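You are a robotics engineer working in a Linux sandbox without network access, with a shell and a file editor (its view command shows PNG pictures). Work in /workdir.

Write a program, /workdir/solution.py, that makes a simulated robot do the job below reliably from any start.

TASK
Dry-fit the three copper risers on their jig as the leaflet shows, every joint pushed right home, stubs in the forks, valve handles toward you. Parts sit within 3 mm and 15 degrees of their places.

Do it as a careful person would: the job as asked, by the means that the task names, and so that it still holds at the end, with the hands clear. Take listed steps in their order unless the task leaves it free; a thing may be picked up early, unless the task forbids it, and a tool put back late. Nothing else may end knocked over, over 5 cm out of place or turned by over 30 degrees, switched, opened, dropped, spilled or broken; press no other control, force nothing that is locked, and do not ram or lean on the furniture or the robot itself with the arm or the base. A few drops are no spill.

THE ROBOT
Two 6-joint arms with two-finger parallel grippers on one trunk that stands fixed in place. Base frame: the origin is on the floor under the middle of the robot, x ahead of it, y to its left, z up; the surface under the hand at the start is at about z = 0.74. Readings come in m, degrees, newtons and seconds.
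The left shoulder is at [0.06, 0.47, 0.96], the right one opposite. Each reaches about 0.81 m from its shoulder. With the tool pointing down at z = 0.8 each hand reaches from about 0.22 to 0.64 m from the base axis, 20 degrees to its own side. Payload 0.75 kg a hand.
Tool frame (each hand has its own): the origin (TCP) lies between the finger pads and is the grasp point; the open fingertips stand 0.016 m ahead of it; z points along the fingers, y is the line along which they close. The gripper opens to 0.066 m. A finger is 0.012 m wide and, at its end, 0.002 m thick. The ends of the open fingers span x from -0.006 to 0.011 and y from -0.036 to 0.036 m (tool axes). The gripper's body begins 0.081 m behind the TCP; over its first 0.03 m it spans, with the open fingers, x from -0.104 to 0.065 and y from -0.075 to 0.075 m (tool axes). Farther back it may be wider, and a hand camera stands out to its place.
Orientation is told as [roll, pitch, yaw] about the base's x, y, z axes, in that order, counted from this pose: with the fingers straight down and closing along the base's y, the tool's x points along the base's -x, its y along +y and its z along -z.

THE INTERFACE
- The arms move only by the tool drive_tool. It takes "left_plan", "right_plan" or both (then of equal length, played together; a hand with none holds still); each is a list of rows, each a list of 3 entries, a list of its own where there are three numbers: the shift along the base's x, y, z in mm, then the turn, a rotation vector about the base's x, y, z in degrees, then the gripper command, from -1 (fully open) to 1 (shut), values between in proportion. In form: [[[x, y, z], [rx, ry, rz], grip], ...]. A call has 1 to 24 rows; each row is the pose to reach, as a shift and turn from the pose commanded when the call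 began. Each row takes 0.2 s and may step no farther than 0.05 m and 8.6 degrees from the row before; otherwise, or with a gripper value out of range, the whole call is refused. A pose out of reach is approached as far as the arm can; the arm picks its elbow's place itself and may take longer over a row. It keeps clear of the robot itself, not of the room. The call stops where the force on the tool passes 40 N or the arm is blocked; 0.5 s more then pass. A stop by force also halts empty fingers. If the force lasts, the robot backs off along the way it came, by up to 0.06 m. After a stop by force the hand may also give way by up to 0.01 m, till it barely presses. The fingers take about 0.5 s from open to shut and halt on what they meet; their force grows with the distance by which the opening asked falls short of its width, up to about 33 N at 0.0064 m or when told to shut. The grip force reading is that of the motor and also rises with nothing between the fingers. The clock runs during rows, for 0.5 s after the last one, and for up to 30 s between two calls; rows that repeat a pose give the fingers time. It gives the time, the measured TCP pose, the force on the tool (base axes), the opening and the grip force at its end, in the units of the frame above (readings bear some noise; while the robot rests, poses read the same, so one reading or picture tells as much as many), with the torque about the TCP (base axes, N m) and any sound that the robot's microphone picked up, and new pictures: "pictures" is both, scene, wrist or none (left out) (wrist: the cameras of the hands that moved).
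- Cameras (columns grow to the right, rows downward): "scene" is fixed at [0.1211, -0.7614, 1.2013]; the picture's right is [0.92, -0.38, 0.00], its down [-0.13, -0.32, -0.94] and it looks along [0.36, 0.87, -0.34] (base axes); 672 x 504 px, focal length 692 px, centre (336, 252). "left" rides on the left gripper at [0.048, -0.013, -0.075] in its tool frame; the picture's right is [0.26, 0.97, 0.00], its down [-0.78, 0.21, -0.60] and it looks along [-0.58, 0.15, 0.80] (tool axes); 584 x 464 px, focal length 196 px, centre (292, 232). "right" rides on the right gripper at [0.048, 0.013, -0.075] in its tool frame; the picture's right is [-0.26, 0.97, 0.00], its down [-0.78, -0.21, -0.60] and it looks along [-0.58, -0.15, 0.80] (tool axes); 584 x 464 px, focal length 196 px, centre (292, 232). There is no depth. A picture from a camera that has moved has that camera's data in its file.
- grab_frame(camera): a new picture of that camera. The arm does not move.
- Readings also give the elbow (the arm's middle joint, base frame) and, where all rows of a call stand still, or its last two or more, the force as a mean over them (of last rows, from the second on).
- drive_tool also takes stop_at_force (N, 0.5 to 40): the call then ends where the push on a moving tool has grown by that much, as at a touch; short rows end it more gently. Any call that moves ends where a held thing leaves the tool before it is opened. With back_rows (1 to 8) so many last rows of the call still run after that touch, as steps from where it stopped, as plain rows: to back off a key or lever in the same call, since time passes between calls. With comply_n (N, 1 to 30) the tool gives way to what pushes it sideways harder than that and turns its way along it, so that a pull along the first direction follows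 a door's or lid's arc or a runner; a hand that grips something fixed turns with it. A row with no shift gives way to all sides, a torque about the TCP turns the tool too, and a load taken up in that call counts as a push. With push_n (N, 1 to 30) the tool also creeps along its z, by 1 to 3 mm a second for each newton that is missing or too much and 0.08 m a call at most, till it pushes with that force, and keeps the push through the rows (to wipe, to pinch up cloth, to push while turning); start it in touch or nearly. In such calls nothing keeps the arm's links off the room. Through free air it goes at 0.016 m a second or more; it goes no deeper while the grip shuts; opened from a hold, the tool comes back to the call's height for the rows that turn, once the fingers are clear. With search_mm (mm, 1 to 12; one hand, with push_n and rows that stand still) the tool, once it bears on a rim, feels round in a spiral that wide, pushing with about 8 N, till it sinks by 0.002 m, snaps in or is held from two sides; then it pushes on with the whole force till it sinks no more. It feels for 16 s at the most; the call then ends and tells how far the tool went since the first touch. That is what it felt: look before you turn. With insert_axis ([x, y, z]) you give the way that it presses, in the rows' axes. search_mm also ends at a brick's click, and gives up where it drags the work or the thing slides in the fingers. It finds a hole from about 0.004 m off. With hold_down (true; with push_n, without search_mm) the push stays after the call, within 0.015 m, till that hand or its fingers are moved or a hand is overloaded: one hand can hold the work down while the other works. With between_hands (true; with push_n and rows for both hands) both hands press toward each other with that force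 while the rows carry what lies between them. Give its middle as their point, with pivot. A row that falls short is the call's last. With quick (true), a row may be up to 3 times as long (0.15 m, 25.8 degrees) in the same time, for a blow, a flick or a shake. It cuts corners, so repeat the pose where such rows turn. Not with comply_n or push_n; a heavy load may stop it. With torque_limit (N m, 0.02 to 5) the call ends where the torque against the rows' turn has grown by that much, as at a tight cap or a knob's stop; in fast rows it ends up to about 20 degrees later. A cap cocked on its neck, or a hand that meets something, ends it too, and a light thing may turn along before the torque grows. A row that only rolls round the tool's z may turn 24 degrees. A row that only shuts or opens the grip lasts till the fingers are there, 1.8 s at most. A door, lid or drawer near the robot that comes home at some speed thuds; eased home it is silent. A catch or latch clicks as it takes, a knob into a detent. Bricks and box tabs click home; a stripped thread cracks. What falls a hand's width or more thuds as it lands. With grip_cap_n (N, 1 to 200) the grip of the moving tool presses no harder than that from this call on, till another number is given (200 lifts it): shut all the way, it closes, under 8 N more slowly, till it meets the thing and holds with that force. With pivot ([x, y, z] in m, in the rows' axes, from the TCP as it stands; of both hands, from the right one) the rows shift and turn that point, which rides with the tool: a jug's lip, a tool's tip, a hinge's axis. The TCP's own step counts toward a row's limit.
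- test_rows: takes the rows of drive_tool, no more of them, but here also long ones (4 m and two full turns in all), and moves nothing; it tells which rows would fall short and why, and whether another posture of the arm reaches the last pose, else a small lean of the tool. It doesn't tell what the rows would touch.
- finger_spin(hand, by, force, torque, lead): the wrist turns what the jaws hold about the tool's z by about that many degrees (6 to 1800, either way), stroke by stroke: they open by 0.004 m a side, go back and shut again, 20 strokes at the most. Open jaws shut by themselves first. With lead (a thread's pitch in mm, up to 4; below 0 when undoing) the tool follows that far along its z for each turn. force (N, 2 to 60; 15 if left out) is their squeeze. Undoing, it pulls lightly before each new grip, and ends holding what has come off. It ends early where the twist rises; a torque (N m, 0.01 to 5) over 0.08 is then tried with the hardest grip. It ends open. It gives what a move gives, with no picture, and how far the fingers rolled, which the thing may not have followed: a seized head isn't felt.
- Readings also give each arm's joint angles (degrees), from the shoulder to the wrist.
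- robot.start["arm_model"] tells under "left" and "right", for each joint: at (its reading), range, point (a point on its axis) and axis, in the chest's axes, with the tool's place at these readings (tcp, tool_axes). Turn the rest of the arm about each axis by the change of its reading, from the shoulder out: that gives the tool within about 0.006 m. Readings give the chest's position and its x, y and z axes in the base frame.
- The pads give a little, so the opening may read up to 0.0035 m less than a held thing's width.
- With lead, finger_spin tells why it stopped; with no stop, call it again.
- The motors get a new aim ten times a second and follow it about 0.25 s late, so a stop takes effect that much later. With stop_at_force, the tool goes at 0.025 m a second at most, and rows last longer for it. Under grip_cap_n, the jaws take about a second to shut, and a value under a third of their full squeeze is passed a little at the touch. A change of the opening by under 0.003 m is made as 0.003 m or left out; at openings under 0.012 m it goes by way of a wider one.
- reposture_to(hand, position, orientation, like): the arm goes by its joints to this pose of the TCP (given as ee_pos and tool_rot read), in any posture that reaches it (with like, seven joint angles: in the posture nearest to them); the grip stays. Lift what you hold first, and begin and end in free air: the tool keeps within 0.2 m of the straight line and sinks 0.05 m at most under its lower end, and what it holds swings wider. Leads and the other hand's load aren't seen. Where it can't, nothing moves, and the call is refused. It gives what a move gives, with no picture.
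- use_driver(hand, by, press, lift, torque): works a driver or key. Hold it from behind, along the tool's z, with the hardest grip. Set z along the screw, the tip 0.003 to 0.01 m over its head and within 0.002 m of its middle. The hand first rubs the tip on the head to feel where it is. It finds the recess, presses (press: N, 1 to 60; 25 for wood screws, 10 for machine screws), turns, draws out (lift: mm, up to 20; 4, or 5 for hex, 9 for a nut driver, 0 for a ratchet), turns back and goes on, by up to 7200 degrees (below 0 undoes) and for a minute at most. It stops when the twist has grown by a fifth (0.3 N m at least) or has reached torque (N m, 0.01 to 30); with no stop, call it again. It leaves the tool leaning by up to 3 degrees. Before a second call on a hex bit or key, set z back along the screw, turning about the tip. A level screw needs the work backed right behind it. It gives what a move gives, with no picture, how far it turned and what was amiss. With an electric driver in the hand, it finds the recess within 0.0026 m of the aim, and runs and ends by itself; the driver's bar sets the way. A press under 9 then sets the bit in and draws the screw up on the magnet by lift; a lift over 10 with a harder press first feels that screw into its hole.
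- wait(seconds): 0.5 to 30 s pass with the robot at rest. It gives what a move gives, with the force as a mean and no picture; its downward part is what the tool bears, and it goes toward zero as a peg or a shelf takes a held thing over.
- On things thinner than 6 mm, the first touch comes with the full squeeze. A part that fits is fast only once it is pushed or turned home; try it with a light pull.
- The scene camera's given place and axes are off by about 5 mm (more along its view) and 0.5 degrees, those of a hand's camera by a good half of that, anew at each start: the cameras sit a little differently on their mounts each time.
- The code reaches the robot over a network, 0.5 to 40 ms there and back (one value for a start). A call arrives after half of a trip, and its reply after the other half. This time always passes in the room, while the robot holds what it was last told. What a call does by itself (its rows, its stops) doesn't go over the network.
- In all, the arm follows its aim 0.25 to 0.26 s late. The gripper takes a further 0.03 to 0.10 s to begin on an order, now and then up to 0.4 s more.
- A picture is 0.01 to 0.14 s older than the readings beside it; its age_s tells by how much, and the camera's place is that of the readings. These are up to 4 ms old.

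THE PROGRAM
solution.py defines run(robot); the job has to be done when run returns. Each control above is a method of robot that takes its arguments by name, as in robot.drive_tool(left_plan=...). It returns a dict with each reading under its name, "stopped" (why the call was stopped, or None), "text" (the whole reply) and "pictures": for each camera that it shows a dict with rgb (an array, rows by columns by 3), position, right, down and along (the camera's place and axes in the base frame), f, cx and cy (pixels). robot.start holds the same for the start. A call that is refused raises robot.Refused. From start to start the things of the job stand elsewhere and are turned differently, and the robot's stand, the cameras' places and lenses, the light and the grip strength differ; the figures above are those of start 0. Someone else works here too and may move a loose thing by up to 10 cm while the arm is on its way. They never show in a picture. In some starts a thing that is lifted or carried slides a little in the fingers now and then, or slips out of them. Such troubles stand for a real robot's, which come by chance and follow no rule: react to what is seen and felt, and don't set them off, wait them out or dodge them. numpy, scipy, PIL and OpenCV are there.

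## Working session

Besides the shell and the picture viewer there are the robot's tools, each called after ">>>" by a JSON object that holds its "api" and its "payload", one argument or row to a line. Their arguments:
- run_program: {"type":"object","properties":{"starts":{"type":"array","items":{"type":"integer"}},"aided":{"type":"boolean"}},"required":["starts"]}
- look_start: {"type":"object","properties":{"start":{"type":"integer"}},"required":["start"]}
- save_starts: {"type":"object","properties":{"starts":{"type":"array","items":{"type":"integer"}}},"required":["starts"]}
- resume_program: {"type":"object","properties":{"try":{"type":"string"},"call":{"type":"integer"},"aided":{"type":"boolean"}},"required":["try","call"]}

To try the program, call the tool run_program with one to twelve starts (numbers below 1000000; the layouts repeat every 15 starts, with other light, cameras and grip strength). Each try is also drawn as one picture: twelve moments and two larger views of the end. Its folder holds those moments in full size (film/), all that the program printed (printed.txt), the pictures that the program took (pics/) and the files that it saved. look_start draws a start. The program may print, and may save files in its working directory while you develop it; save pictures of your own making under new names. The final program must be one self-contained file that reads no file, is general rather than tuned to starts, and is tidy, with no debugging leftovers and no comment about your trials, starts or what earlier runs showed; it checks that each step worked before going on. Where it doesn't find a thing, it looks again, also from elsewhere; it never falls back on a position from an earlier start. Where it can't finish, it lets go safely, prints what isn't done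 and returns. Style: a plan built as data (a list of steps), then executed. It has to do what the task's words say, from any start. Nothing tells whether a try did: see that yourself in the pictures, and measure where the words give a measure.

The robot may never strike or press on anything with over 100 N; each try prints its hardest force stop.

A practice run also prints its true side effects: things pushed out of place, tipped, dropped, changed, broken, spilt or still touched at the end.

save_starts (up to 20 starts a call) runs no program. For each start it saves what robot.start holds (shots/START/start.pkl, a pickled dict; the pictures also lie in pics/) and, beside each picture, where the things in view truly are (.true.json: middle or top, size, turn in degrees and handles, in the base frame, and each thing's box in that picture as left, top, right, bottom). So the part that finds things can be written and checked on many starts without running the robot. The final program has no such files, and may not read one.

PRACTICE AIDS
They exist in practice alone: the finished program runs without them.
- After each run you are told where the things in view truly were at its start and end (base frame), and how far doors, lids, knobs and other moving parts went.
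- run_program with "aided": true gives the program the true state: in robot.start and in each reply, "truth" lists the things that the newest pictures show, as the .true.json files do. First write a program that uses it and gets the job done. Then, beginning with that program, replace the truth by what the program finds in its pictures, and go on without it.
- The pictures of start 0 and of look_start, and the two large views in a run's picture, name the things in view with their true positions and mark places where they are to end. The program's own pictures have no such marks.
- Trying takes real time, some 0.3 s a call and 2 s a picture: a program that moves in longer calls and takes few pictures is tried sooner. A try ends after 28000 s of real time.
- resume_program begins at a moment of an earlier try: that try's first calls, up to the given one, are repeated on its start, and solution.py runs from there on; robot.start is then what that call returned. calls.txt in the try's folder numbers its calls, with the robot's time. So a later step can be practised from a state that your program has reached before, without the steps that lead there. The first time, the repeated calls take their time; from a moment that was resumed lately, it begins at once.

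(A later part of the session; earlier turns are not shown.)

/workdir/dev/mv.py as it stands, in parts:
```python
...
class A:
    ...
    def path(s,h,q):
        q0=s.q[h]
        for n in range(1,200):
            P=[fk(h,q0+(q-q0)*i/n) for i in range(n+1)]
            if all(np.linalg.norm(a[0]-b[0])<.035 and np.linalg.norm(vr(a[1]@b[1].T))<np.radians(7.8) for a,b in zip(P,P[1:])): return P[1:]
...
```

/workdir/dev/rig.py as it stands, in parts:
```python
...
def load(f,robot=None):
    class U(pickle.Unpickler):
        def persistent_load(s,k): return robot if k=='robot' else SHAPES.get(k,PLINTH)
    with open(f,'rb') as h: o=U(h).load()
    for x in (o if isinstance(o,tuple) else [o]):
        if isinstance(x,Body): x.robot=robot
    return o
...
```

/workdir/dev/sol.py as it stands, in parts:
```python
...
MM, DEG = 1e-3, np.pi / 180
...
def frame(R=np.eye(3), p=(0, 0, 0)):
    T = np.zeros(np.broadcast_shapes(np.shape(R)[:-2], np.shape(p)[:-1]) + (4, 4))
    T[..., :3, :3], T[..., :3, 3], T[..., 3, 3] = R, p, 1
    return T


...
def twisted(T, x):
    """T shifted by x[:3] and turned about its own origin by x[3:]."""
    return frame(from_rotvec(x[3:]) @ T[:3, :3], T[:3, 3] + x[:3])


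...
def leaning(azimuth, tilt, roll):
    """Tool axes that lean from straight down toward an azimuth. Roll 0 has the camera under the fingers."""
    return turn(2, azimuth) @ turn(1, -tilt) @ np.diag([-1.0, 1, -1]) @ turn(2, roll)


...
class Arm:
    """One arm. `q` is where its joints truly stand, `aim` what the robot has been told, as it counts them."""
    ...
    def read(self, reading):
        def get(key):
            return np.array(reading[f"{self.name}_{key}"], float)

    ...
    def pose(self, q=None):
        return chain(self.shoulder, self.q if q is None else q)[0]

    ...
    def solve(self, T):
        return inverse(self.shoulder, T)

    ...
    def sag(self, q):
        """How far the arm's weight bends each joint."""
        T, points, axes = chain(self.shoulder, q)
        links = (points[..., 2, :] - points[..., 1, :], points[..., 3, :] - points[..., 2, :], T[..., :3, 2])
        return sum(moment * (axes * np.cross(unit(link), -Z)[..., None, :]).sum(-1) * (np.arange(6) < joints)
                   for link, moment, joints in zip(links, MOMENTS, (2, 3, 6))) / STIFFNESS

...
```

```bash
cd /workdir && cat > tmp/l1.py <<'E'
import sys; sys.path.insert(0,'/workdir/dev')
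from rig import *
run,name,a,b=sys.argv[1],sys.argv[2],int(sys.argv[3]),int(sys.argv[4])
log=pickle.load(open(f'runs/{run}/log.pkl','rb'))
import glob
cp=max(f for f in glob.glob(f'runs/{run}/cp*.pkl') if int(f[-8:-4])<=a)
j=load(cp); arm=getattr(j,name); n0=int(cp[-8:-4]); arm.held=None
print(cp,'friction',arm.friction/DEG)
cmd=arm.pose(arm.aim)
for i,(nm,k,r) in enumerate(log):
    n=i+1
    if n<=n0 or nm!='drive_tool': continue
    if n>b: break
    rows=k.get(name+'_plan')
    prev=arm.counted; arm.read(r)
    if not rows: continue
    Ts=[twisted(cmd,np.r_[np.array(x[0])*MM,np.array(x[1])*DEG]) for x in rows]
    Q=arm.solve(np.array(Ts)); q0=arm.solve(cmd); cmd=Ts[-1]
    if n>=a:
        print(n,len(rows),'q',(arm.counted/DEG).round(1),'dq',((arm.counted-prev)/DEG).round(2),'dcmd',((Q[-1]-q0)/DEG).round(2),'res',((arm.counted-Q[-1]-arm.sag(arm.counted))/DEG).round(2),'F',r[name+'_wrist_force'])
        if len(sys.argv)>5: print((Q+arm.sag(Q)-prev).T[:5]/DEG)
E
python3 tmp/l1.py 028_start13 left 77 152; python3 tmp/l1.py 028_start3 left 114 141
```

```text
runs/028_start13/cp0069.pkl friction [0.23 0.74 0.4  0.04 0.08 0.2 ]
77 24 q [-39.7  50.4  49.3  17.   56.3 -50.9] dq [   5.46    5.66  -19.66  -29.77   -6.6  -135.88] dcmd [   5.63    6.38  -19.79  -30.33   -7.19 -136.59] res [-0.13 -0.52 -0.31  0.46  0.49  0.58] F [-9.6, 8.2, -0.2]
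78 23 q [ -36.8   61.7   34.   -21.8   50.9 -140.5] dq [  2.86  11.27 -15.24 -38.82  -5.4  -89.61] dcmd [  2.69  10.77 -15.17 -38.72  -5.   -89.06] res [ 0.05 -0.15 -0.42 -0.17  0.03  0.03] F [7.7, -5.0, -0.4]
83 15 q [ -36.5   61.5   37.4  -25.1   47.4 -137.3] dq [ 0.28 -0.09  3.21 -3.14 -3.5   3.05] dcmd [ 0.39 -0.02  3.92 -3.26 -3.9   3.31] res [-0.02 -0.25 -0.93 -0.26  0.36 -0.12] F [-7.8, 4.1, 1.7]
84 13 q [ -36.5   62.5   36.1  -24.    47.9 -138.3] dq [ 0.01  0.98 -1.31  1.16  0.5  -0.96] dcmd [-0.03  0.25 -0.26  0.58  0.22 -0.4 ] res [ 0.02  0.48 -1.97  0.34  0.65 -0.69] F [2.0, -2.9, 1.3]
85 10 q [ -36.5   62.5   36.4  -24.4   48.1 -137.7] dq [ 0.   -0.03  0.29 -0.44  0.29  0.57] dcmd [ 0.01  0.2  -0.71  0.11  0.74 -0.21] res [ 0.01  0.25 -0.98 -0.22  0.2   0.09] F [1.1, -0.8, -0.3]
86 12 q [ -36.5   62.5   36.8  -24.5   47.7 -138.1] dq [ 0.01 -0.01  0.43 -0.11 -0.41 -0.32] dcmd [ 0.   -0.18  0.28  0.03 -0.07 -0.08] res [ 0.02  0.42 -0.83 -0.35 -0.14 -0.14] F [0.7, -1.5, -1.4]
89 13 q [ -36.5   61.7   36.8  -24.    48.7 -138.9] dq [ 0.01 -0.74  0.02  0.51  0.94 -0.88] dcmd [ 0.01 -0.33  0.05  0.15  0.41 -0.47] res [ 0.02  0.02 -0.86  0.01  0.39 -0.55] F [-9.4, 7.2, 0.6]
92 11 q [ -36.4   62.    37.   -24.4   48.2 -137.7] dq [ 0.01  0.24  0.19 -0.4  -0.51  1.23] dcmd [ 0.01  0.05  0.38 -0.2  -0.46  0.88] res [ 0.02  0.21 -1.05 -0.2   0.34 -0.2 ] F [-1.6, 1.2, -0.5]
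93 9 q [ -36.4   61.9   37.5  -24.4   47.8 -137.6] dq [ 0.02 -0.03  0.5   0.01 -0.41  0.09] dcmd [ 0.01 -0.07  0.18 -0.07 -0.18  0.11] res [ 0.03  0.24 -0.73 -0.12  0.11 -0.22] F [-1.4, 0.7, -1.2]
94 12 q [ -36.4   61.7   38.4  -25.1   46.9 -136.9] dq [ 0.02 -0.25  0.89 -0.71 -0.82  0.69] dcmd [ 0.02 -0.14  0.47 -0.28 -0.36  0.34] res [ 0.03  0.13 -0.32 -0.56 -0.35  0.13] F [6.0, -4.2, -1.5]
95 12 q [ -36.4   61.3   38.9  -25.1   47.  -136.6] dq [ 0.01 -0.37  0.51  0.    0.05  0.29] dcmd [ 0.02 -0.3   0.72 -0.22 -0.47  0.34] res [ 0.02  0.07 -0.53 -0.34  0.17  0.08] F [-7.6, 5.3, -0.2]
98 13 q [ -36.4   61.3   38.3  -24.7   48.  -137.3] dq [ 0.   -0.06 -0.6   0.41  0.98 -0.66] dcmd [ 0.01 -0.4   0.2   0.33  0.7  -0.33] res [ 0.01  0.41 -1.33 -0.25  0.45 -0.25] F [7.0, -5.0, 0.7]
102 9 q [ -36.7   61.2   38.3  -23.2   47.  -138.1] dq [-0.34  0.01 -0.16  1.46 -0.97 -0.91] dcmd [-0.37  0.25 -0.2   1.32 -0.69 -0.71] res [ 0.05  0.14 -1.2  -0.1   0.15 -0.39] F [6.0, -5.1, 0.5]
103 12 q [ -36.7   61.5   38.2  -23.8   47.2 -137. ] dq [ 0.02  0.25 -0.02 -0.55  0.25  1.1 ] dcmd [ 0.01  0.13 -0.15 -0.26  0.05  0.25] res [ 0.06  0.26 -1.06 -0.41  0.35  0.46] F [-0.9, 1.4, -0.3]
104 9 q [ -36.7   61.4   38.7  -23.7   46.7 -137.9] dq [-0.01 -0.06  0.41  0.12 -0.56 -0.87] dcmd [ 0.02  0.06 -0.02 -0.06 -0.06 -0.1 ] res [ 0.03  0.14 -0.63 -0.22 -0.15 -0.31] F [2.1, -2.0, 0.0]
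105 12 q [ -36.7   61.1   39.2  -24.    46.5 -137.4] dq [ 0.05 -0.34  0.57 -0.29 -0.12  0.48] dcmd [-0.01 -0.29  0.4  -0.09 -0.12  0.23] res [ 0.1   0.1  -0.46 -0.43 -0.15 -0.05] F [-2.3, 1.3, 0.1]
108 13 q [ -36.7   60.9   39.1  -23.4   47.4 -138.1] dq [ 0.01 -0.16 -0.1   0.59  0.9  -0.69] dcmd [ 0.06 -0.41  0.25  0.2   0.5  -0.41] res [ 0.05  0.35 -0.8  -0.04  0.25 -0.33] F [-3.7, 2.5, -1.1]
111 13 q [ -36.7   60.9   38.4  -23.    48.5 -138.6] dq [ 0.01 -0.03 -0.75  0.36  1.08 -0.51] dcmd [ 0.01 -0.08 -0.07  0.53  0.81 -0.6 ] res [ 0.05  0.39 -1.48 -0.2   0.53 -0.24] F [6.3, -4.7, -0.3]
116 10 q [ -37.2   60.8   39.1  -21.2   46.8 -138.9] dq [-0.53 -0.07  0.61  1.77 -1.67 -0.32] dcmd [-0.52  0.24 -0.37  2.12 -0.87 -0.68] res [ 0.04  0.08 -0.43 -0.47 -0.33  0.15] F [8.1, -6.3, -0.3]
117 12 q [ -37.1   60.7   39.4  -21.4   46.5 -139. ] dq [ 0.05 -0.1   0.34 -0.21 -0.28 -0.04] dcmd [-0.   -0.22  0.59 -0.12 -0.35  0.15] res [ 0.09  0.2  -0.67 -0.56 -0.25 -0.04] F [7.5, -6.3, 1.0]
118 12 q [ -37.1   61.9   36.5  -20.3   49.4 -140.1] dq [-0.01  1.14 -2.88  1.1   2.92 -1.16] dcmd [ 0.04  1.22 -2.85  0.77  2.35 -0.96] res [ 0.03  0.11 -0.7  -0.22  0.32 -0.24] F [-2.6, 2.5, -1.4]
119 9 q [ -37.2   61.9   36.1  -20.6   49.  -139.4] dq [-0.01 -0.   -0.47 -0.32 -0.48  0.77] dcmd [-0.01 -0.06  0.09 -0.21 -0.64  0.29] res [ 0.04  0.17 -1.26 -0.34  0.47  0.23] F [7.0, -4.8, -0.2]
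122 12 q [ -37.1   62.    36.7  -20.6   47.9 -139.4] dq [ 0.01  0.13  0.66 -0.   -1.03 -0.06] dcmd [-0.    0.32 -0.46  0.07 -0.1  -0.12] res [ 0.06 -0.02 -0.15 -0.4  -0.47  0.29] F [7.7, -6.8, -1.0]
123 10 q [ -37.1   62.    36.6  -20.6   48.6 -139.8] dq [ 0.03 -0.03 -0.07  0.03  0.72 -0.34] dcmd [ 0.02 -0.07  0.62 -0.28 -0.14  0.22] res [ 0.07  0.02 -0.83 -0.09  0.4  -0.28] F [-7.3, 4.6, 0.1]
124 9 q [ -37.1   61.9   37.1  -21.    48.1 -139.2] dq [ 0.   -0.11  0.41 -0.4  -0.59  0.53] dcmd [ 0.03 -0.04 -0.06 -0.19 -0.16  0.2 ] res [ 0.05 -0.05 -0.36 -0.3  -0.02  0.05] F [7.8, -5.7, 0.3]
125 9 q [ -37.1   61.8   37.3  -21.2   47.9 -139.2] dq [ 0.   -0.07  0.21 -0.2  -0.12  0.  ] dcmd [ 0.   -0.1   0.4  -0.13 -0.32  0.18] res [ 0.05 -0.02 -0.55 -0.37  0.18 -0.13] F [-3.8, 3.1, 0.1]
126 7 q [ -37.1   61.7   37.7  -21.5   47.  -139. ] dq [-0.03 -0.08  0.47 -0.31 -0.92  0.23] dcmd [ 0.    1.17  0.83 -0.14 -0.2   0.2 ] res [ 0.02 -1.27 -0.91 -0.54 -0.54 -0.1 ] F [5.0, -4.2, 4.7]
127 21 q [ -37.    62.1   36.9  -21.2   47.8 -139. ] dq [ 0.13  0.38 -0.87  0.29  0.74 -0.02] dcmd [ 0.29  0.07 -0.85  0.2   0.28 -0.31] res [-0.13 -0.97 -0.94 -0.45 -0.09  0.19] F [2.0, -0.7, 5.6]
130 15 q [ -37.    62.    36.9  -21.3   48.1 -138.8] dq [ 0.02 -0.12  0.06 -0.08  0.36  0.21] dcmd [-0.17 -1.31 -0.43  0.06  0.3  -0.06] res [ 0.06  0.22 -0.45 -0.59 -0.03  0.46] F [3.2, -3.1, -0.8]
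133 10 q [ -37.    61.9   36.9  -21.5   47.8 -139. ] dq [ 0.01 -0.03  0.01 -0.19 -0.28 -0.17] dcmd [ 0.01  0.16  0.31 -0.77 -0.29  0.52] res [ 0.05  0.02 -0.76 -0.01 -0.03 -0.22] F [8.1, -6.5, 0.6]
134 9 q [ -37.    61.9   37.4  -22.    47.5 -138.7] dq [-0.01 -0.07  0.53 -0.51 -0.37  0.3 ] dcmd [ 0.01 -0.03  0.01 -0.16  0.08  0.03] res [ 0.03 -0.01 -0.24 -0.36 -0.47  0.04] F [8.6, -6.7, 0.4]
135 8 q [ -37.    61.8   37.6  -22.    47.5 -138.4] dq [ 0.   -0.08  0.12 -0.04  0.07  0.25] dcmd [-0.02  1.23  1.14 -0.2  -0.65  0.37] res [ 0.05 -1.33 -1.26 -0.21  0.25 -0.07] F [-3.9, 3.2, 6.3]
136 21 q [ -37.    62.2   36.9  -22.    47.9 -138.6] dq [-0.    0.36 -0.69  0.03  0.33 -0.19] dcmd [ 0.1   0.   -0.89  0.25  0.36 -0.36] res [-0.06 -0.97 -1.06 -0.43  0.22  0.09] F [-9.3, 7.1, 3.9]
139 15 q [ -37.    62.    36.8  -21.9   48.7 -139.1] dq [ 0.01 -0.16 -0.04  0.14  0.85 -0.5 ] dcmd [-0.1  -1.36 -0.62  0.08  0.99 -0.27] res [ 0.05  0.24 -0.48 -0.37  0.09 -0.14] F [-0.2, -0.1, -1.0]
143 13 q [ -36.1   62.3   37.2  -26.    47.8 -136.3] dq [ 0.84  0.44  0.19 -4.05 -0.47  2.61] dcmd [ 0.75  0.47  0.48 -4.1  -0.73  2.46] res [ 0.14  0.12 -0.56 -0.5  -0.05  0.21] F [-3.1, 1.6, -0.5]
144 9 q [ -36.2   62.3   37.2  -26.4   47.9 -136.1] dq [-0.03 -0.01 -0.   -0.35  0.01  0.2 ] dcmd [ 0.02  0.02  0.18 -0.44 -0.22  0.41] res [ 0.09  0.09 -0.75 -0.41  0.18  0.  ] F [1.1, -1.0, -1.1]
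145 9 q [ -36.2   62.3   37.3  -26.2   47.7 -136.1] dq [-0.02 -0.06  0.09  0.17 -0.18 -0.02] dcmd [-0.03 -0.01 -0.    0.14 -0.15 -0.06] res [ 0.1   0.04 -0.66 -0.38  0.16  0.04] F [5.2, -4.2, -0.3]
146 9 q [ -36.1   62.3   37.1  -26.1   47.5 -136.1] dq [ 0.03 -0.   -0.18  0.12 -0.15  0.05] dcmd [-0.02 -0.06  0.09  0.04 -0.13 -0.03] res [ 0.15  0.09 -0.92 -0.29  0.13  0.12] F [5.9, -4.9, 0.3]
149 7 q [ -36.2   62.4   38.5  -26.6   46.1 -135.3] dq [-0.05  0.08  1.38 -0.49 -1.41  0.75] dcmd [ 0.02  1.34  0.54 -0.11 -0.44  0.51] res [ 0.08 -1.17 -0.07 -0.66 -0.84  0.36] F [3.1, -2.3, 2.1]
150 13 q [ -36.2   63.6   37.1  -26.4   46.5 -135.3] dq [ 0.01  1.28 -1.41  0.18  0.41  0.04] dcmd [ 0.14  0.85 -0.42 -0.43 -0.87  0.73] res [-0.06 -0.75 -1.06 -0.05  0.45 -0.34] F [-15.1, 10.3, 5.3]
151 11 q [ -36.2   63.1   38.1  -26.5   46.1 -135. ] dq [ 0.01 -0.51  0.99 -0.09 -0.42  0.27] dcmd [ 0.16 -0.99  1.25  0.17 -0.02  0.13] res [-0.2  -0.27 -1.32 -0.31  0.05 -0.2 ] F [-0.5, -0.6, 3.0]
152 13 q [ -36.3   61.4   42.1  -27.8   42.6 -133.8] dq [-0.17 -1.71  3.98 -1.33 -3.47  1.29] dcmd [-0.51 -1.8   2.88 -1.25 -3.22  1.45] res [ 0.14 -0.17 -0.21 -0.39 -0.2  -0.36] F [-7.1, 4.6, 0.4]
runs/028_start3/cp0105.pkl friction [0.28 0.73 0.39 0.02 0.09 0.24]
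114 24 q [-28.3  42.2  56.7 -46.7  66.4  65.2] dq [  25.23   11.37  -58.84 -147.63   22.11  205.5 ] dcmd [  25.69   12.22  -60.41 -147.69   21.79  204.62] res [-0.13 -1.24  1.34  0.03 -0.18  0.02] F [-9.6, 4.5, -1.0]
115 15 q [-27.3  58.5  55.5 -69.8  58.7 104.3] dq [  1.06  16.26  -1.17 -23.1   -7.7   39.04] dcmd [  0.93  15.33  -0.07 -22.96  -8.02  38.98] res [-0.01 -0.45  0.27 -0.18  0.27  0.09] F [-2.1, 1.3, 1.7]
120 16 q [-27.2  60.7  54.8 -71.   57.3 106.6] dq [-0.01  2.14 -0.59 -1.11 -1.41  2.31] dcmd [ 0.02  1.7   0.02 -1.28 -1.18  2.88] res [ 0.01  0.02 -0.43 -0.08  0.05 -0.46] F [0.6, -0.2, -0.9]
121 11 q [-27.1  60.7  54.1 -70.9  58.2 106.7] dq [ 0.15 -0.02 -0.71  0.13  0.88  0.1 ] dcmd [ 0.12  0.16 -0.58 -0.1   0.73  0.18] res [ 0.04 -0.15 -0.56  0.14  0.2  -0.53] F [-1.5, 0.5, 0.2]
122 13 q [-27.1  61.2  53.8 -70.7  58.7 106.6] dq [-0.01  0.58 -0.33  0.19  0.49 -0.12] dcmd [ 0.01  0.29 -0.69  0.34  0.46 -0.48] res [ 0.02  0.13 -0.2  -0.01  0.23 -0.17] F [-0.7, 0.9, 0.4]
123 12 q [-27.1  61.2  53.1 -70.5  58.8 105.7] dq [ 0.02 -0.04 -0.65  0.24  0.11 -0.89] dcmd [-0.01 -0.03 -0.34  0.32  0.15 -0.46] res [ 0.05  0.12 -0.52 -0.1   0.18 -0.61] F [3.4, -1.6, -1.5]
126 11 q [-27.   61.2  52.5 -69.9  59.7 105.2] dq [ 0.01 -0.05 -0.63  0.52  0.85 -0.49] dcmd [ 0.02  0.06 -0.66  0.52  0.58 -0.75] res [ 0.05  0.01 -0.5  -0.11  0.45 -0.34] F [-7.9, 2.8, 1.8]
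127 13 q [-27.1  62.   51.7 -69.6  59.6 104.9] dq [-0.01  0.82 -0.78  0.38 -0.02 -0.31] dcmd [ 0.01  0.38 -0.63  0.32  0.24 -0.41] res [ 0.02  0.44 -0.64 -0.05  0.2  -0.25] F [6.4, -3.1, -2.2]
128 11 q [-27.   62.   51.3 -69.   60.  104.5] dq [ 0.03  0.02 -0.41  0.5   0.38 -0.4 ] dcmd [-0.01  0.2  -0.7   0.52  0.4  -0.69] res [ 0.07  0.26 -0.35 -0.08  0.17  0.04] F [3.0, -1.5, -2.5]
129 10 q [-27.   61.9  50.7 -68.7  60.6 102.9] dq [-0.   -0.08 -0.61  0.35  0.55 -1.58] dcmd [ 0.03  0.02 -0.42  0.29  0.45 -0.63] res [ 0.03  0.16 -0.55 -0.03  0.26 -0.91] F [-2.2, 0.9, -0.4]
132 11 q [-27.   61.9  51.4 -69.3  60.4 104.3] dq [ 0.    0.02  0.65 -0.6  -0.12  1.38] dcmd [-0.   -0.08  0.51 -0.62 -0.33  0.9 ] res [ 0.03  0.26 -0.41 -0.01  0.48 -0.43] F [-2.5, 1.1, -1.3]
133 10 q [-27.2  61.9  51.3 -68.6  60.1 103.9] dq [-0.17 -0.   -0.07  0.68 -0.33 -0.39] dcmd [-0.13  0.02 -0.1   0.89 -0.07 -0.89] res [-0.    0.25 -0.38 -0.22  0.21  0.08] F [5.0, -2.7, -2.8]
134 10 q [-27.2  61.9  51.2 -68.   60.3 103.1] dq [-0.01 -0.02 -0.11  0.6   0.22 -0.81] dcmd [-0.01 -0.   -0.07  0.26  0.03 -0.38] res [-0.    0.23 -0.41  0.13  0.39 -0.35] F [2.8, -1.8, -1.4]
137 12 q [-27.2  62.   51.3 -68.6  60.1 103.1] dq [-0.02  0.06  0.07 -0.58 -0.27 -0.01] dcmd [-0.01  0.21 -0.1  -0.41  0.01  0.3 ] res [-0.01  0.08 -0.24 -0.05  0.12 -0.66] F [0.4, 0.1, -0.1]
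138 10 q [-27.2  62.   51.2 -68.5  60.3 103.5] dq [ 0.01 -0.   -0.03  0.08  0.19  0.41] dcmd [-0.02 -0.05  0.07  0.15  0.06  0.01] res [ 0.02  0.13 -0.34 -0.12  0.25 -0.25] F [-4.7, 2.3, 0.0]
139 12 q [-27.2  62.   51.2 -68.7  60.1 103.9] dq [ 0.02  0.04 -0.02 -0.2  -0.14  0.4 ] dcmd [ 0.01  0.13 -0.03 -0.07 -0.02  0.07] res [ 0.03  0.03 -0.33 -0.25  0.13  0.08] F [1.9, -1.1, -0.6]
140 10 q [-27.2  62.   50.9 -68.2  60.5 103. ] dq [-0.01 -0.03 -0.31  0.52  0.42 -0.88] dcmd [ 0.02 -0.1  -0.02  0.05  0.15 -0.29] res [-0.    0.1  -0.62  0.21  0.4  -0.52] F [-3.1, 1.0, -0.5]
141 9 q [-27.2  62.9  50.2 -68.6  60.3 104.1] dq [ 0.03  0.96 -0.74 -0.39 -0.23  1.08] dcmd [-0.02  1.69 -0.9  -0.04 -0.21  0.82] res [ 0.04 -0.64 -0.47 -0.14  0.38 -0.26] F [-7.5, 4.1, 3.5]
```

```bash
cd /workdir && python3 tmp/l1.py 028_start3 left 120 129 v | cut -c1-200; python3 tmp/l1.py 028_start13 left 83 86 v | cut -c1-200
```

```text
runs/028_start3/cp0105.pkl friction [0.28 0.73 0.39 0.02 0.09 0.24]
120 16 q [-27.2  60.7  54.8 -71.   57.3 106.6] dq [-0.01  2.14 -0.59 -1.11 -1.41  2.31] dcmd [ 0.02  1.7   0.02 -1.28 -1.18  2.88] res [ 0.01  0.02 -0.43 -0.08  0.05 -0.46] F [0.6, -0.2, -0.9]
[[-0.02 -0.02 -0.02 -0.02 -0.02 -0.02 -0.02 -0.02 -0.02 -0.02 -0.02 -0.02 -0.02 -0.02 -0.02 -0.02]
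 [ 0.91  1.05  1.29  1.66  2.02  2.38  2.67  2.82  2.82  2.82  2.51  2.21  2.11  2.1   2.12  2.11]
 [-0.13 -0.13 -0.13 -0.14 -0.15 -0.16 -0.16 -0.17 -0.17 -0.17 -0.16 -0.15 -0.14 -0.13 -0.16 -0.14]
 [ 0.17  0.14 -0.02 -0.26 -0.51 -0.75 -0.94 -1.03 -1.03 -1.03 -1.02 -1.01 -1.01 -1.03 -0.99 -1.01]
 [-0.36 -0.38 -0.54 -0.78 -1.02 -1.26 -1.45 -1.55 -1.55 -1.55 -1.51 -1.47 -1.46 -1.47 -1.44 -1.46]]
121 11 q [-27.1  60.7  54.1 -70.9  58.2 106.7] dq [ 0.15 -0.02 -0.71  0.13  0.88  0.1 ] dcmd [ 0.12  0.16 -0.58 -0.1   0.73  0.18] res [ 0.04 -0.15 -0.56  0.14  0.2  -0.53] F [-1.5, 0.5, 0.2]
[[ 0.23  0.28  0.35  0.4   0.4   0.4   0.11  0.11  0.11  0.11  0.11]
 [ 0.11  0.13  0.13  0.13  0.13  0.13  0.13  0.13  0.13  0.14  0.13]
 [-0.05 -0.14 -0.14 -0.14 -0.14 -0.14 -0.14 -0.14 -0.13 -0.15 -0.14]
 [ 0.1   0.1   0.02 -0.02 -0.02 -0.02  0.    0.   -0.01  0.01  0.  ]
 [-0.06 -0.06  0.46  0.77  0.77  0.77  0.69  0.69  0.68  0.69  0.69]]
122 13 q [-27.1  61.2  53.8 -70.7  58.7 106.6] dq [-0.01  0.58 -0.33  0.19  0.49 -0.12] dcmd [ 0.01  0.29 -0.69  0.34  0.46 -0.48] res [ 0.02  0.13 -0.2  -0.01  0.23 -0.17] F [-0.7, 0.9, 0.4]
[[-0.04 -0.03 -0.03 -0.03 -0.03 -0.03 -0.03 -0.03 -0.03 -0.03 -0.03 -0.03 -0.03]
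 [ 0.64  0.83  0.94  1.07  1.14  1.14  1.14  0.84  0.54  0.44  0.44  0.44  0.44]
 [ 0.07 -0.13 -0.13 -0.13 -0.13 -0.13 -0.13 -0.13 -0.12 -0.12 -0.12 -0.12 -0.12]
 [-0.02  0.03  0.1   0.2   0.24  0.24  0.24  0.23  0.22  0.22  0.21  0.22  0.22]
 [-0.12 -0.09  0.07  0.25  0.35  0.35  0.35  0.31  0.28  0.27  0.27  0.27  0.27]]
123 12 q [-27.1  61.2  53.1 -70.5  58.8 105.7] dq [ 0.02 -0.04 -0.65  0.24  0.11 -0.89] dcmd [-0.01 -0.03 -0.34  0.32  0.15 -0.46] res [ 0.05  0.12 -0.52 -0.1   0.18 -0.61] F [3.4, -1.6, -1.5]
[[-0.03 -0.03 -0.03 -0.03 -0.03 -0.03 -0.03 -0.03 -0.03 -0.03 -0.04 -0.03]
 [-0.63 -0.7  -0.8  -0.85 -0.85 -0.85 -0.55 -0.25 -0.16 -0.16 -0.16 -0.16]
 [-0.08 -0.12 -0.12 -0.12 -0.12 -0.12 -0.12 -0.12 -0.12 -0.12 -0.12 -0.12]
 [ 0.05  0.05  0.26  0.39  0.39  0.39  0.38  0.36  0.36  0.34  0.37  0.36]
 [-0.12 -0.1  -0.03  0.02  0.02  0.02 -0.02 -0.06 -0.07 -0.06 -0.07 -0.07]]
126 11 q [-27.   61.2  52.5 -69.9  59.7 105.2] dq [ 0.01 -0.05 -0.63  0.52  0.85 -0.49] dcmd [ 0.02  0.06 -0.66  0.52  0.58 -0.75] res [ 0.05  0.01 -0.5  -0.11  0.45 -0.34] F [-7.9, 2.8, 1.8]
[[-0.04 -0.03 -0.03 -0.03 -0.03 -0.03 -0.03 -0.03 -0.03 -0.03 -0.03]
 [-0.08 -0.06 -0.06 -0.06 -0.06 -0.06 -0.06 -0.06 -0.06 -0.06 -0.06]
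 [ 0.03 -0.13 -0.13 -0.13 -0.13 -0.13 -0.13 -0.13 -0.12 -0.13 -0.13]
 [ 0.1   0.09  0.46  0.68  0.68  0.68  0.64  0.64  0.63  0.65  0.64]
 [-0.12 -0.1   0.27  0.49  0.49  0.49  0.41  0.41  0.41  0.4   0.41]]
127 13 q [-27.1  62.   51.7 -69.6  59.6 104.9] dq [-0.01  0.82 -0.78  0.38 -0.02 -0.31] dcmd [ 0.01  0.38 -0.63  0.32  0.24 -0.41] res [ 0.02  0.44 -0.64 -0.05  0.2  -0.25] F [6.4, -3.1, -2.2]
[[-0.04 -0.03 -0.03 -0.03 -0.03 -0.03 -0.03 -0.03 -0.03 -0.03 -0.03 -0.03 -0.03]
 [ 0.49  0.64  0.8   0.98  1.07  1.07  1.07  0.78  0.48  0.37  0.37  0.37  0.37]
 [ 0.02 -0.13 -0.13 -0.12 -0.12 -0.12 -0.12 -0.12 -0.13 -0.13 -0.12 -0.13 -0.13]
 [ 0.12  0.11  0.24  0.4   0.48  0.48  0.48  0.46  0.45  0.44  0.43  0.46  0.44]
 [-0.27 -0.22 -0.19 -0.15 -0.13 -0.13 -0.13 -0.16 -0.19 -0.2  -0.2  -0.2  -0.2 ]]
128 11 q [-27.   62.   51.3 -69.   60.  104.5] dq [ 0.03  0.02 -0.41  0.5   0.38 -0.4 ] dcmd [-0.01  0.2  -0.7   0.52  0.4  -0.69] res [ 0.07  0.26 -0.35 -0.08  0.17  0.04] F [3.0, -1.5, -2.5]
[[-0.03 -0.03 -0.03 -0.03 -0.03 -0.03 -0.03 -0.03 -0.03 -0.03 -0.03]
 [-0.3  -0.25 -0.25 -0.25 -0.25 -0.25 -0.25 -0.25 -0.24 -0.25 -0.25]
 [ 0.15 -0.05 -0.05 -0.05 -0.05 -0.05 -0.05 -0.05 -0.04 -0.05 -0.05]
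 [ 0.1   0.12  0.44  0.63  0.63  0.63  0.6   0.59  0.58  0.61  0.59]
 [-0.2  -0.21  0.1   0.29  0.29  0.29  0.22  0.21  0.22  0.21  0.21]]
129 10 q [-27.   61.9  50.7 -68.7  60.6 102.9] dq [-0.   -0.08 -0.61  0.35  0.55 -1.58] dcmd [ 0.03  0.02 -0.42  0.29  0.45 -0.63] res [ 0.03  0.16 -0.55 -0.03  0.26 -0.91] F [-2.2, 0.9, -0.4]
[[-0.03 -0.03 -0.03 -0.03 -0.03 -0.03 -0.03 -0.03 -0.03 -0.03]
 [-0.24 -0.24 -0.25 -0.25 -0.25 -0.25 -0.25 -0.24 -0.25 -0.25]
 [-0.05 -0.05 -0.05 -0.05 -0.05 -0.05 -0.05 -0.05 -0.05 -0.05]
 [ 0.12  0.31  0.42  0.42  0.42  0.39  0.38  0.37  0.4   0.38]
 [-0.15  0.17  0.37  0.37  0.37  0.3   0.29  0.3   0.29  0.29]]
runs/028_start13/cp0069.pkl friction [0.23 0.74 0.4  0.04 0.08 0.2 ]
83 15 q [ -36.5   61.5   37.4  -25.1   47.4 -137.3] dq [ 0.28 -0.09  3.21 -3.14 -3.5   3.05] dcmd [ 0.39 -0.02  3.92 -3.26 -3.9   3.31] res [-0.02 -0.25 -0.93 -0.26  0.36 -0.12] F [-7.8, 4.1, 1.7]
[[ 0.11  0.16  0.21  0.29  0.36  0.44  0.5   0.53  0.53  0.53  0.36  0.31  0.3   0.31  0.31]
 [ 0.11  0.09  0.1   0.11  0.13  0.14  0.15  0.16  0.16  0.16  0.15  0.15  0.14  0.16  0.15]
 [ 0.7   0.83  1.33  2.09  2.85  3.61  4.22  4.52  4.52  4.52  4.24  4.15  4.17  4.13  4.15]
 [ 0.21  0.17 -0.25 -0.88 -1.51 -2.14 -2.64 -2.9  -2.9  -2.9  -2.89 -2.88 -2.86 -2.91 -2.88]
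 [-0.04 -0.07 -0.59 -1.38 -2.16 -2.95 -3.57 -3.89 -3.89 -3.89 -3.86 -3.85 -3.87 -3.83 -3.85]]
84 13 q [ -36.5   62.5   36.1  -24.    47.9 -138.3] dq [ 0.01  0.98 -1.31  1.16  0.5  -0.96] dcmd [-0.03  0.25 -0.26  0.58  0.22 -0.4 ] res [ 0.02  0.48 -1.97  0.34  0.65 -0.69] F [2.0, -2.9, 1.3]
[[ 0.   -0.01 -0.01 -0.01 -0.01 -0.01 -0.01 -0.01 -0.01 -0.01 -0.02 -0.   -0.01]
 [ 0.76  0.96  1.09  1.25  1.32  1.32  1.32  1.01  0.69  0.5   0.48  0.51  0.5 ]
 [ 0.72  0.63  0.62  0.6   0.59  0.59  0.59  0.63  0.66  0.68  0.71  0.65  0.68]
 [ 0.26  0.26  0.47  0.73  0.85  0.85  0.85  0.84  0.83  0.83  0.85  0.8   0.83]
 [-0.21 -0.15 -0.12 -0.08 -0.07 -0.07 -0.07 -0.09 -0.12 -0.14 -0.17 -0.11 -0.14]]
85 10 q [ -36.5   62.5   36.4  -24.4   48.1 -137.7] dq [ 0.   -0.03  0.29 -0.44  0.29  0.57] dcmd [ 0.01  0.2  -0.71  0.11  0.74 -0.21] res [ 0.01  0.25 -0.98 -0.22  0.2   0.09] F [1.1, -0.8, -0.3]
[[-0.01 -0.01 -0.01 -0.01 -0.01 -0.01 -0.01 -0.02 -0.   -0.01]
 [-0.35 -0.29 -0.29 -0.28 -0.28 -0.28 -0.28 -0.29 -0.27 -0.28]
 [ 1.51  1.28  1.28  1.28  1.28  1.28  1.28  1.29  1.26  1.28]
 [-0.14 -0.04 -0.15 -0.22 -0.22 -0.22 -0.22 -0.19 -0.24 -0.22]
 [-0.5  -0.44 -0.1   0.1   0.1   0.1   0.1   0.08  0.12  0.1 ]]
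86 12 q [ -36.5   62.5   36.8  -24.5   47.7 -138.1] dq [ 0.01 -0.01  0.43 -0.11 -0.41 -0.32] dcmd [ 0.   -0.18  0.28  0.03 -0.07 -0.08] res [ 0.02  0.42 -0.83 -0.35 -0.14 -0.14] F [0.7, -1.5, -1.4]
[[-0.01 -0.01 -0.01 -0.01 -0.01 -0.01 -0.01 -0.01 -0.01 -0.02 -0.   -0.01]
 [-0.77 -1.09 -1.19 -1.25 -1.25 -1.25 -0.94 -0.62 -0.43 -0.45 -0.42 -0.43]
 [ 1.19  1.31  1.32  1.32  1.32  1.32  1.3   1.28  1.26  1.29  1.24  1.26]
 [ 0.12  0.06  0.17  0.24  0.24  0.24  0.24  0.24  0.25  0.27  0.22  0.25]
 [-0.27 -0.33 -0.29 -0.26 -0.26 -0.26 -0.26 -0.26 -0.26 -0.28 -0.24 -0.26]]
```

```bash
cd /workdir && ls runs | tr '\n' ' '; cat > tmp/ik1.py <<'E'
import sys; sys.path.insert(0,'/workdir/dev')
from rig import *
import glob
def series(run,name):
    log=pickle.load(open(f'runs/{run}/log.pkl','rb'))
    st=pickle.load(open(f'shots/{run.split("start")[1]}/start.pkl','rb'))
    arm=Arm(name,st); cmd=frame(leaning(0,0,0),arm.pose(arm.aim)[:3,3]); out=[]
    for i,(nm,k,r) in enumerate(log):
        if nm!='drive_tool': continue
        rows=k.get(name+'_plan'); prev=arm.counted; arm.read(r)
        if not rows: continue
        Ts=np.array([cmd]+[twisted(cmd,np.r_[np.array(x[0])*MM,np.array(x[1])*DEG]) for x in rows]); cmd=Ts[-1]
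        out.append(dict(n=i+1,T=Ts,q0=prev,q=arm.counted,F=r[name+'_wrist_force'],grip=rows[-1][2],w=arm.width,clock=r['clock']))
    return arm,out
if __name__=='__main__':
    arm,S=series(sys.argv[1],sys.argv[2])
    for s in S[:70]:
        Q=arm.solve(s['T']); print(s['n'],len(Q)-1,(s['q']/DEG).round(),((s['q']-Q[-1]-arm.sag(s['q']))/DEG).round(2),np.sign(s['q']-s['q0']).astype(int))
E
ls shots | tr '\n' ' '; python3 tmp/ik1.py 028_start13 left; python3 - <<'E'
import pickle
log=pickle.load(open('/workdir/runs/028_start13/log.pkl','rb'))
print(log[83][2]['text'])
E
```

```text
002_start2 003_start6 004_start6 005_start6 006_start6 007_start6 008_start6 009_start6 010_start6 011_start6 012_start6 013_start6 014_start6 015_start6 016_start6 017_start6 018_start6 019_start6 020_start6 021_start6 022_start6 023_start6 024_start6 025_start6 026_start0 026_start1 026_start2 026_start3 026_start4 026_start5 026_start7 027_start10 027_start11 027_start12 027_start13 027_start14 027_start6 027_start8 027_start9 028_start13 028_start3 028_start8 0 1 10 11 12 13 14 2 3 4 5 6 7 8 9 1 19 [  0. -20. 100.   0.  80.  -0.] [ 0.12 -0.29  0.28  0.13 -0.19  0.24] [ 1 -1  1  1 -1  1]
2 19 [-46.  10. 103.   1.  62. -17.] [ 0.23  0.29  0.65 -0.   -0.15  0.42] [-1  1  1  1 -1 -1]
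4 22 [ -39.   10.  107.   34.   52. -138.] [-0.05 -0.16  0.09  0.25  0.2  -0.01] [ 1  1  1  1 -1 -1]
6 17 [ -60.   20.  107.   71.   52. -112.] [-0.13  0.08  0.24  0.34 -0.02  0.21] [-1  1  1  1  1  1]
8 12 [ -68.   29.   82.   40.   47. -110.] [-0.1  -0.26  0.49  0.25 -0.42  0.19] [-1  1 -1 -1 -1  1]
10 24 [-55.  29.  88.  66.  35.  38.] [-0.23  0.84 -0.6   0.41  0.26 -0.62] [ 1 -1  1  1 -1  1]
11 18 [-49.  28.  91.  77.  29. 114.] [ 0.07 -0.06 -0.    0.82 -0.03 -0.57] [ 1 -1  1  1 -1  1]
13 11 [-40.  22.  98.  62.  42. 108.] [-0.05 -0.22  0.43  1.   -0.07 -0.74] [ 1 -1  1 -1  1 -1]
15 14 [-49.  27.  84.  -7.  34. 130.] [-0.03 -0.13  0.07 -0.12 -0.23  0.46] [-1  1 -1 -1 -1  1]
17 12 [-56.  17.  94.   2.  54.  83.] [-0.14  0.18 -0.03  0.42 -0.29  0.1 ] [-1 -1  1  1  1 -1]
19 18 [-27.  33.  86. -74.  50. 105.] [ 0.12 -0.08 -0.15  0.06 -0.14  0.3 ] [ 1  1 -1 -1 -1  1]
21 12 [ -40.   31.  100. -125.   44.  121.] [-0.02  0.1  -0.04 -0.14  0.16  0.4 ] [-1 -1  1 -1 -1  1]
23 24 [  1. -20. 100.  -0.  80.   0.] [ 0.52  0.2  -0.1  -0.1  -0.12  0.82] [ 1 -1 -1  1  1 -1]
24 1 [  0. -20. 100.  -0.  80.   0.] [ 0.37  0.01 -0.07 -0.06 -0.29  0.57] [-1 -1  1  1 -1 -1]
47 18 [-35.  10. 118.   5.  52. -14.] [-0.15  0.16  0.03  0.09  0.25 -0.09] [-1  1  1  1 -1 -1]
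49 19 [-53.  42.  66.  17.  84.  51.] [-0.12 -0.06 -0.28  0.25  0.44  0.32] [-1  1 -1  1  1  1]
51 20 [-40.  43.  63.  15.  75. 156.] [-0.03  0.03 -0.09  0.27  0.2  -0.08] [ 1  1 -1 -1 -1  1]
53 19 [-23.  36.  76.  -4.  59.  94.] [-0.2  -0.03  0.23  0.27 -0.53 -0.01] [ 1 -1  1 -1 -1 -1]
55 16 [-23.  49.  51.   4.  68. 153.] [-0.05 -0.2   0.09  0.05 -0.15  0.18] [-1  1 -1  1  1  1]
57 13 [-42.  57.  47.  36.  41. 144.] [-0.35 -0.54  0.74  0.56 -0.48 -0.5 ] [-1  1 -1  1 -1 -1]
59 24 [-8. -6. 91.  9. 71. 27.] [-0.64  0.38  0.2   0.63 -0.69 -0.14] [ 1 -1  1 -1  1 -1]
60 11 [  0. -20. 100.   2.  79.  -0.] [ 0.15 -0.19  0.3  -0.18 -0.13  0.22] [ 1 -1  1 -1  1 -1]
70 2 [  0. -20. 100.   2.  79.   0.] [ 0.18  0.    0.1  -0.22 -0.13  0.48] [ 1  1  1 -1 -1  1]
71 24 [-48.  45.  72.  48.  62.  80.] [ 0.12 -0.66  0.42  0.42 -0.09 -0.56] [-1  1 -1  1 -1  1]
72 5 [-48.  45.  72.  48.  62.  81.] [-0.11  0.1   0.02  0.54  0.01 -0.08] [-1  1 -1  1  1  1]
74 15 [-45.  49.  70.  49.  58.  80.] [-0.02 -0.04  0.1   0.43 -0.31 -0.33] [ 1  1 -1  1 -1 -1]
75 2 [-45.  49.  70.  49.  59.  81.] [-0.01 -0.02 -0.02  0.4   0.18 -0.02] [ 1  1 -1 -1  1  1]
76 15 [-45.  45.  69.  47.  63.  85.] [-0.06  0.29 -0.14  0.35  0.12 -0.26] [-1 -1 -1 -1  1  1]
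77 24 [-40.  50.  49.  17.  56. -51.] [-0.17 -0.76  0.21  0.44  0.21  0.58] [ 1  1 -1 -1 -1 -1]
78 23 [ -37.   62.   34.  -22.   51. -140.] [-0.03 -0.64  0.65 -0.25 -0.61  0.28] [ 1  1 -1 -1 -1 -1]
83 15 [ -36.   62.   37.  -25.   47. -137.] [-0.1  -0.66 -0.03 -0.37 -0.2   0.15] [ 1 -1  1 -1 -1  1]
84 13 [ -36.   63.   36.  -24.   48. -138.] [-0.06  0.06 -1.07  0.23  0.08 -0.42] [ 1  1 -1  1  1 -1]
85 10 [ -36.   62.   36.  -24.   48. -138.] [-0.07 -0.18 -0.04 -0.33 -0.37  0.35] [ 1 -1  1 -1  1  1]
86 12 [ -36.   62.   37.  -25.   48. -138.] [-0.06 -0.    0.1  -0.46 -0.71  0.12] [ 1 -1  1 -1 -1 -1]
89 13 [ -36.   62.   37.  -24.   49. -139.] [-0.06 -0.41  0.07 -0.09 -0.18 -0.29] [ 1 -1  1  1  1 -1]
92 11 [ -36.   62.   37.  -24.   48. -138.] [-0.06 -0.21 -0.14 -0.3  -0.23  0.06] [ 1  1  1 -1 -1  1]
93 9 [ -36.   62.   38.  -24.   48. -138.] [-0.05 -0.17  0.17 -0.23 -0.45  0.04] [ 1 -1  1  1 -1  1]
94 12 [ -36.   62.   38.  -25.   47. -137.] [-0.05 -0.27  0.57 -0.67 -0.91  0.39] [ 1 -1  1 -1 -1  1]
95 12 [ -36.   61.   39.  -25.   47. -137.] [-0.06 -0.33  0.34 -0.45 -0.37  0.33] [ 1 -1  1  1  1  1]
98 13 [ -36.   61.   38.  -25.   48. -137.] [-0.07  0.01 -0.47 -0.35 -0.09 -0.  ] [ 1 -1 -1  1  1 -1]
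102 9 [ -37.   61.   38.  -23.   47. -138.] [-0.03 -0.25 -0.34 -0.19 -0.39 -0.15] [-1  1 -1  1 -1 -1]
103 12 [ -37.   62.   38.  -24.   47. -137.] [-0.02 -0.13 -0.19 -0.5  -0.2   0.7 ] [ 1  1 -1 -1  1  1]
104 9 [ -37.   61.   39.  -24.   47. -138.] [-0.05 -0.25  0.24 -0.31 -0.7  -0.07] [-1 -1  1  1 -1 -1]
105 12 [ -37.   61.   39.  -24.   47. -137.] [ 0.02 -0.29  0.39 -0.52 -0.69  0.18] [ 1 -1  1 -1 -1  1]
108 13 [ -37.   61.   39.  -23.   47. -138.] [-0.03 -0.04  0.05 -0.12 -0.29 -0.1 ] [ 1 -1 -1  1  1 -1]
111 13 [ -37.   61.   38.  -23.   49. -139.] [-0.03  0.01 -0.63 -0.29 -0.01 -0.02] [ 1 -1 -1  1  1 -1]
116 10 [ -37.   61.   39.  -21.   47. -139.] [-0.04 -0.31  0.43 -0.53 -0.88  0.35] [-1 -1  1  1 -1 -1]
117 12 [ -37.   61.   39.  -21.   47. -139.] [ 0.01 -0.18  0.17 -0.63 -0.79  0.16] [ 1 -1  1 -1 -1 -1]
118 12 [ -37.   62.   37.  -20.   49. -140.] [-0.05 -0.32  0.24 -0.29 -0.27 -0.03] [-1  1 -1  1  1 -1]
119 9 [ -37.   62.   36.  -21.   49. -139.] [-0.04 -0.26 -0.33 -0.41 -0.11  0.45] [-1 -1 -1 -1 -1  1]
122 12 [ -37.   62.   37.  -21.   48. -139.] [-0.02 -0.46  0.8  -0.48 -1.06  0.51] [ 1  1  1 -1 -1 -1]
123 10 [ -37.   62.   37.  -21.   49. -140.] [-0.01 -0.4   0.1  -0.17 -0.18 -0.06] [ 1 -1 -1  1  1 -1]
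124 9 [ -37.   62.   37.  -21.   48. -139.] [-0.04 -0.48  0.57 -0.38 -0.61  0.27] [ 1 -1  1 -1 -1  1]
125 9 [ -37.   62.   37.  -21.   48. -139.] [-0.03 -0.44  0.37 -0.45 -0.39  0.09] [ 1 -1  1 -1 -1  1]
126 7 [ -37.   62.   38.  -21.   47. -139.] [-0.06 -1.67 -0.03 -0.62 -1.1   0.12] [-1 -1  1 -1 -1  1]
127 21 [ -37.   62.   37.  -21.   48. -139.] [-0.21 -1.39 -0.02 -0.52 -0.66  0.41] [ 1  1 -1  1  1 -1]
130 15 [ -37.   62.   37.  -21.   48. -139.] [-0.02 -0.21  0.49 -0.66 -0.61  0.68] [ 1 -1  1 -1  1  1]
133 10 [ -37.   62.   37.  -21.   48. -139.] [-0.03 -0.4   0.17 -0.09 -0.61  0.  ] [ 1 -1  1 -1 -1 -1]
134 9 [ -37.   62.   37.  -22.   47. -139.] [-0.05 -0.44  0.69 -0.45 -1.05  0.27] [-1 -1  1 -1 -1  1]
135 8 [ -37.   62.   38.  -22.   48. -138.] [-0.03 -1.72 -0.38 -0.29 -0.3   0.15] [ 1 -1  1 -1  1  1]
136 21 [ -37.   62.   37.  -22.   48. -139.] [-0.14 -1.38 -0.15 -0.51 -0.35  0.32] [-1  1 -1  1  1 -1]
139 15 [ -37.   62.   37.  -22.   49. -139.] [-0.03 -0.19  0.46 -0.45 -0.49  0.09] [ 1 -1 -1  1  1 -1]
143 13 [ -36.   62.   37.  -26.   48. -136.] [ 0.06 -0.31  0.36 -0.62 -0.62  0.49] [ 1  1  1 -1 -1  1]
144 9 [ -36.   62.   37.  -26.   48. -136.] [ 0.01 -0.33  0.17 -0.54 -0.38  0.29] [-1 -1 -1 -1  1  1]
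145 9 [ -36.   62.   37.  -26.   48. -136.] [ 0.02 -0.38  0.26 -0.5  -0.41  0.32] [-1 -1  1  1 -1 -1]
146 9 [ -36.   62.   37.  -26.   48. -136.] [ 0.07 -0.33 -0.01 -0.41 -0.43  0.4 ] [ 1 -1 -1  1 -1  1]
149 7 [ -36.   62.   39.  -27.   46. -135.] [-0.   -1.57  0.82 -0.78 -1.39  0.64] [-1  1  1 -1 -1  1]
150 13 [ -36.   64.   37.  -26.   47. -135.] [-0.13 -1.15 -0.16 -0.19 -0.11 -0.05] [ 1  1 -1  1  1  1]
151 11 [ -36.   63.   38.  -26.   46. -135.] [-0.28 -0.65 -0.46 -0.44 -0.49  0.08] [ 1 -1  1 -1 -1  1]
152 13 [ -36.   61.   42.  -28.   43. -134.] [ 0.06 -0.51  0.56 -0.52 -0.7  -0.09] [-1 -1  1 -1 -1  1]
clock: 262.8
left_ee_pos: [0.5891, 0.004, 0.8464]
left_tool_rot: [-2.2, 39.5, 111.9]
left_wrist_force: [2.0, -2.9, 1.3]
left_torque: [0.03, 0.02, 0.02]
left_width: 0.0144
left_grasp_force: 32.9
left_joint angles: [36.5, 62.6, 0.0, 36.1, 24.0, 47.8, 138.3]
left_elbow: [0.2963, 0.2951, 1.0448]
right_ee_pos: [0.5474, -0.0508, 0.8629]
right_tool_rot: [100.3, -57.0, -25.0]
right_wrist_force: [0.8, 0.6, -0.9]
right_torque: [-0.04, 0.04, -0.07]
right_width: 0.066
right_grasp_force: 0.0
right_joint angles: [27.9, 58.5, 0.0, 79.4, 129.1, 66.8, -116.0]
right_elbow: [0.314, -0.336, 1.0661]
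left joints allow a turn about the tool's z of: [310.0, -30.0]
chest position: [0.0, -0.0, 0.9599]
chest axes: [[1.0, 0.0, 0.0], [0.0, 1.0, 0.0], [0.0, 0.0, 1.0]]
```

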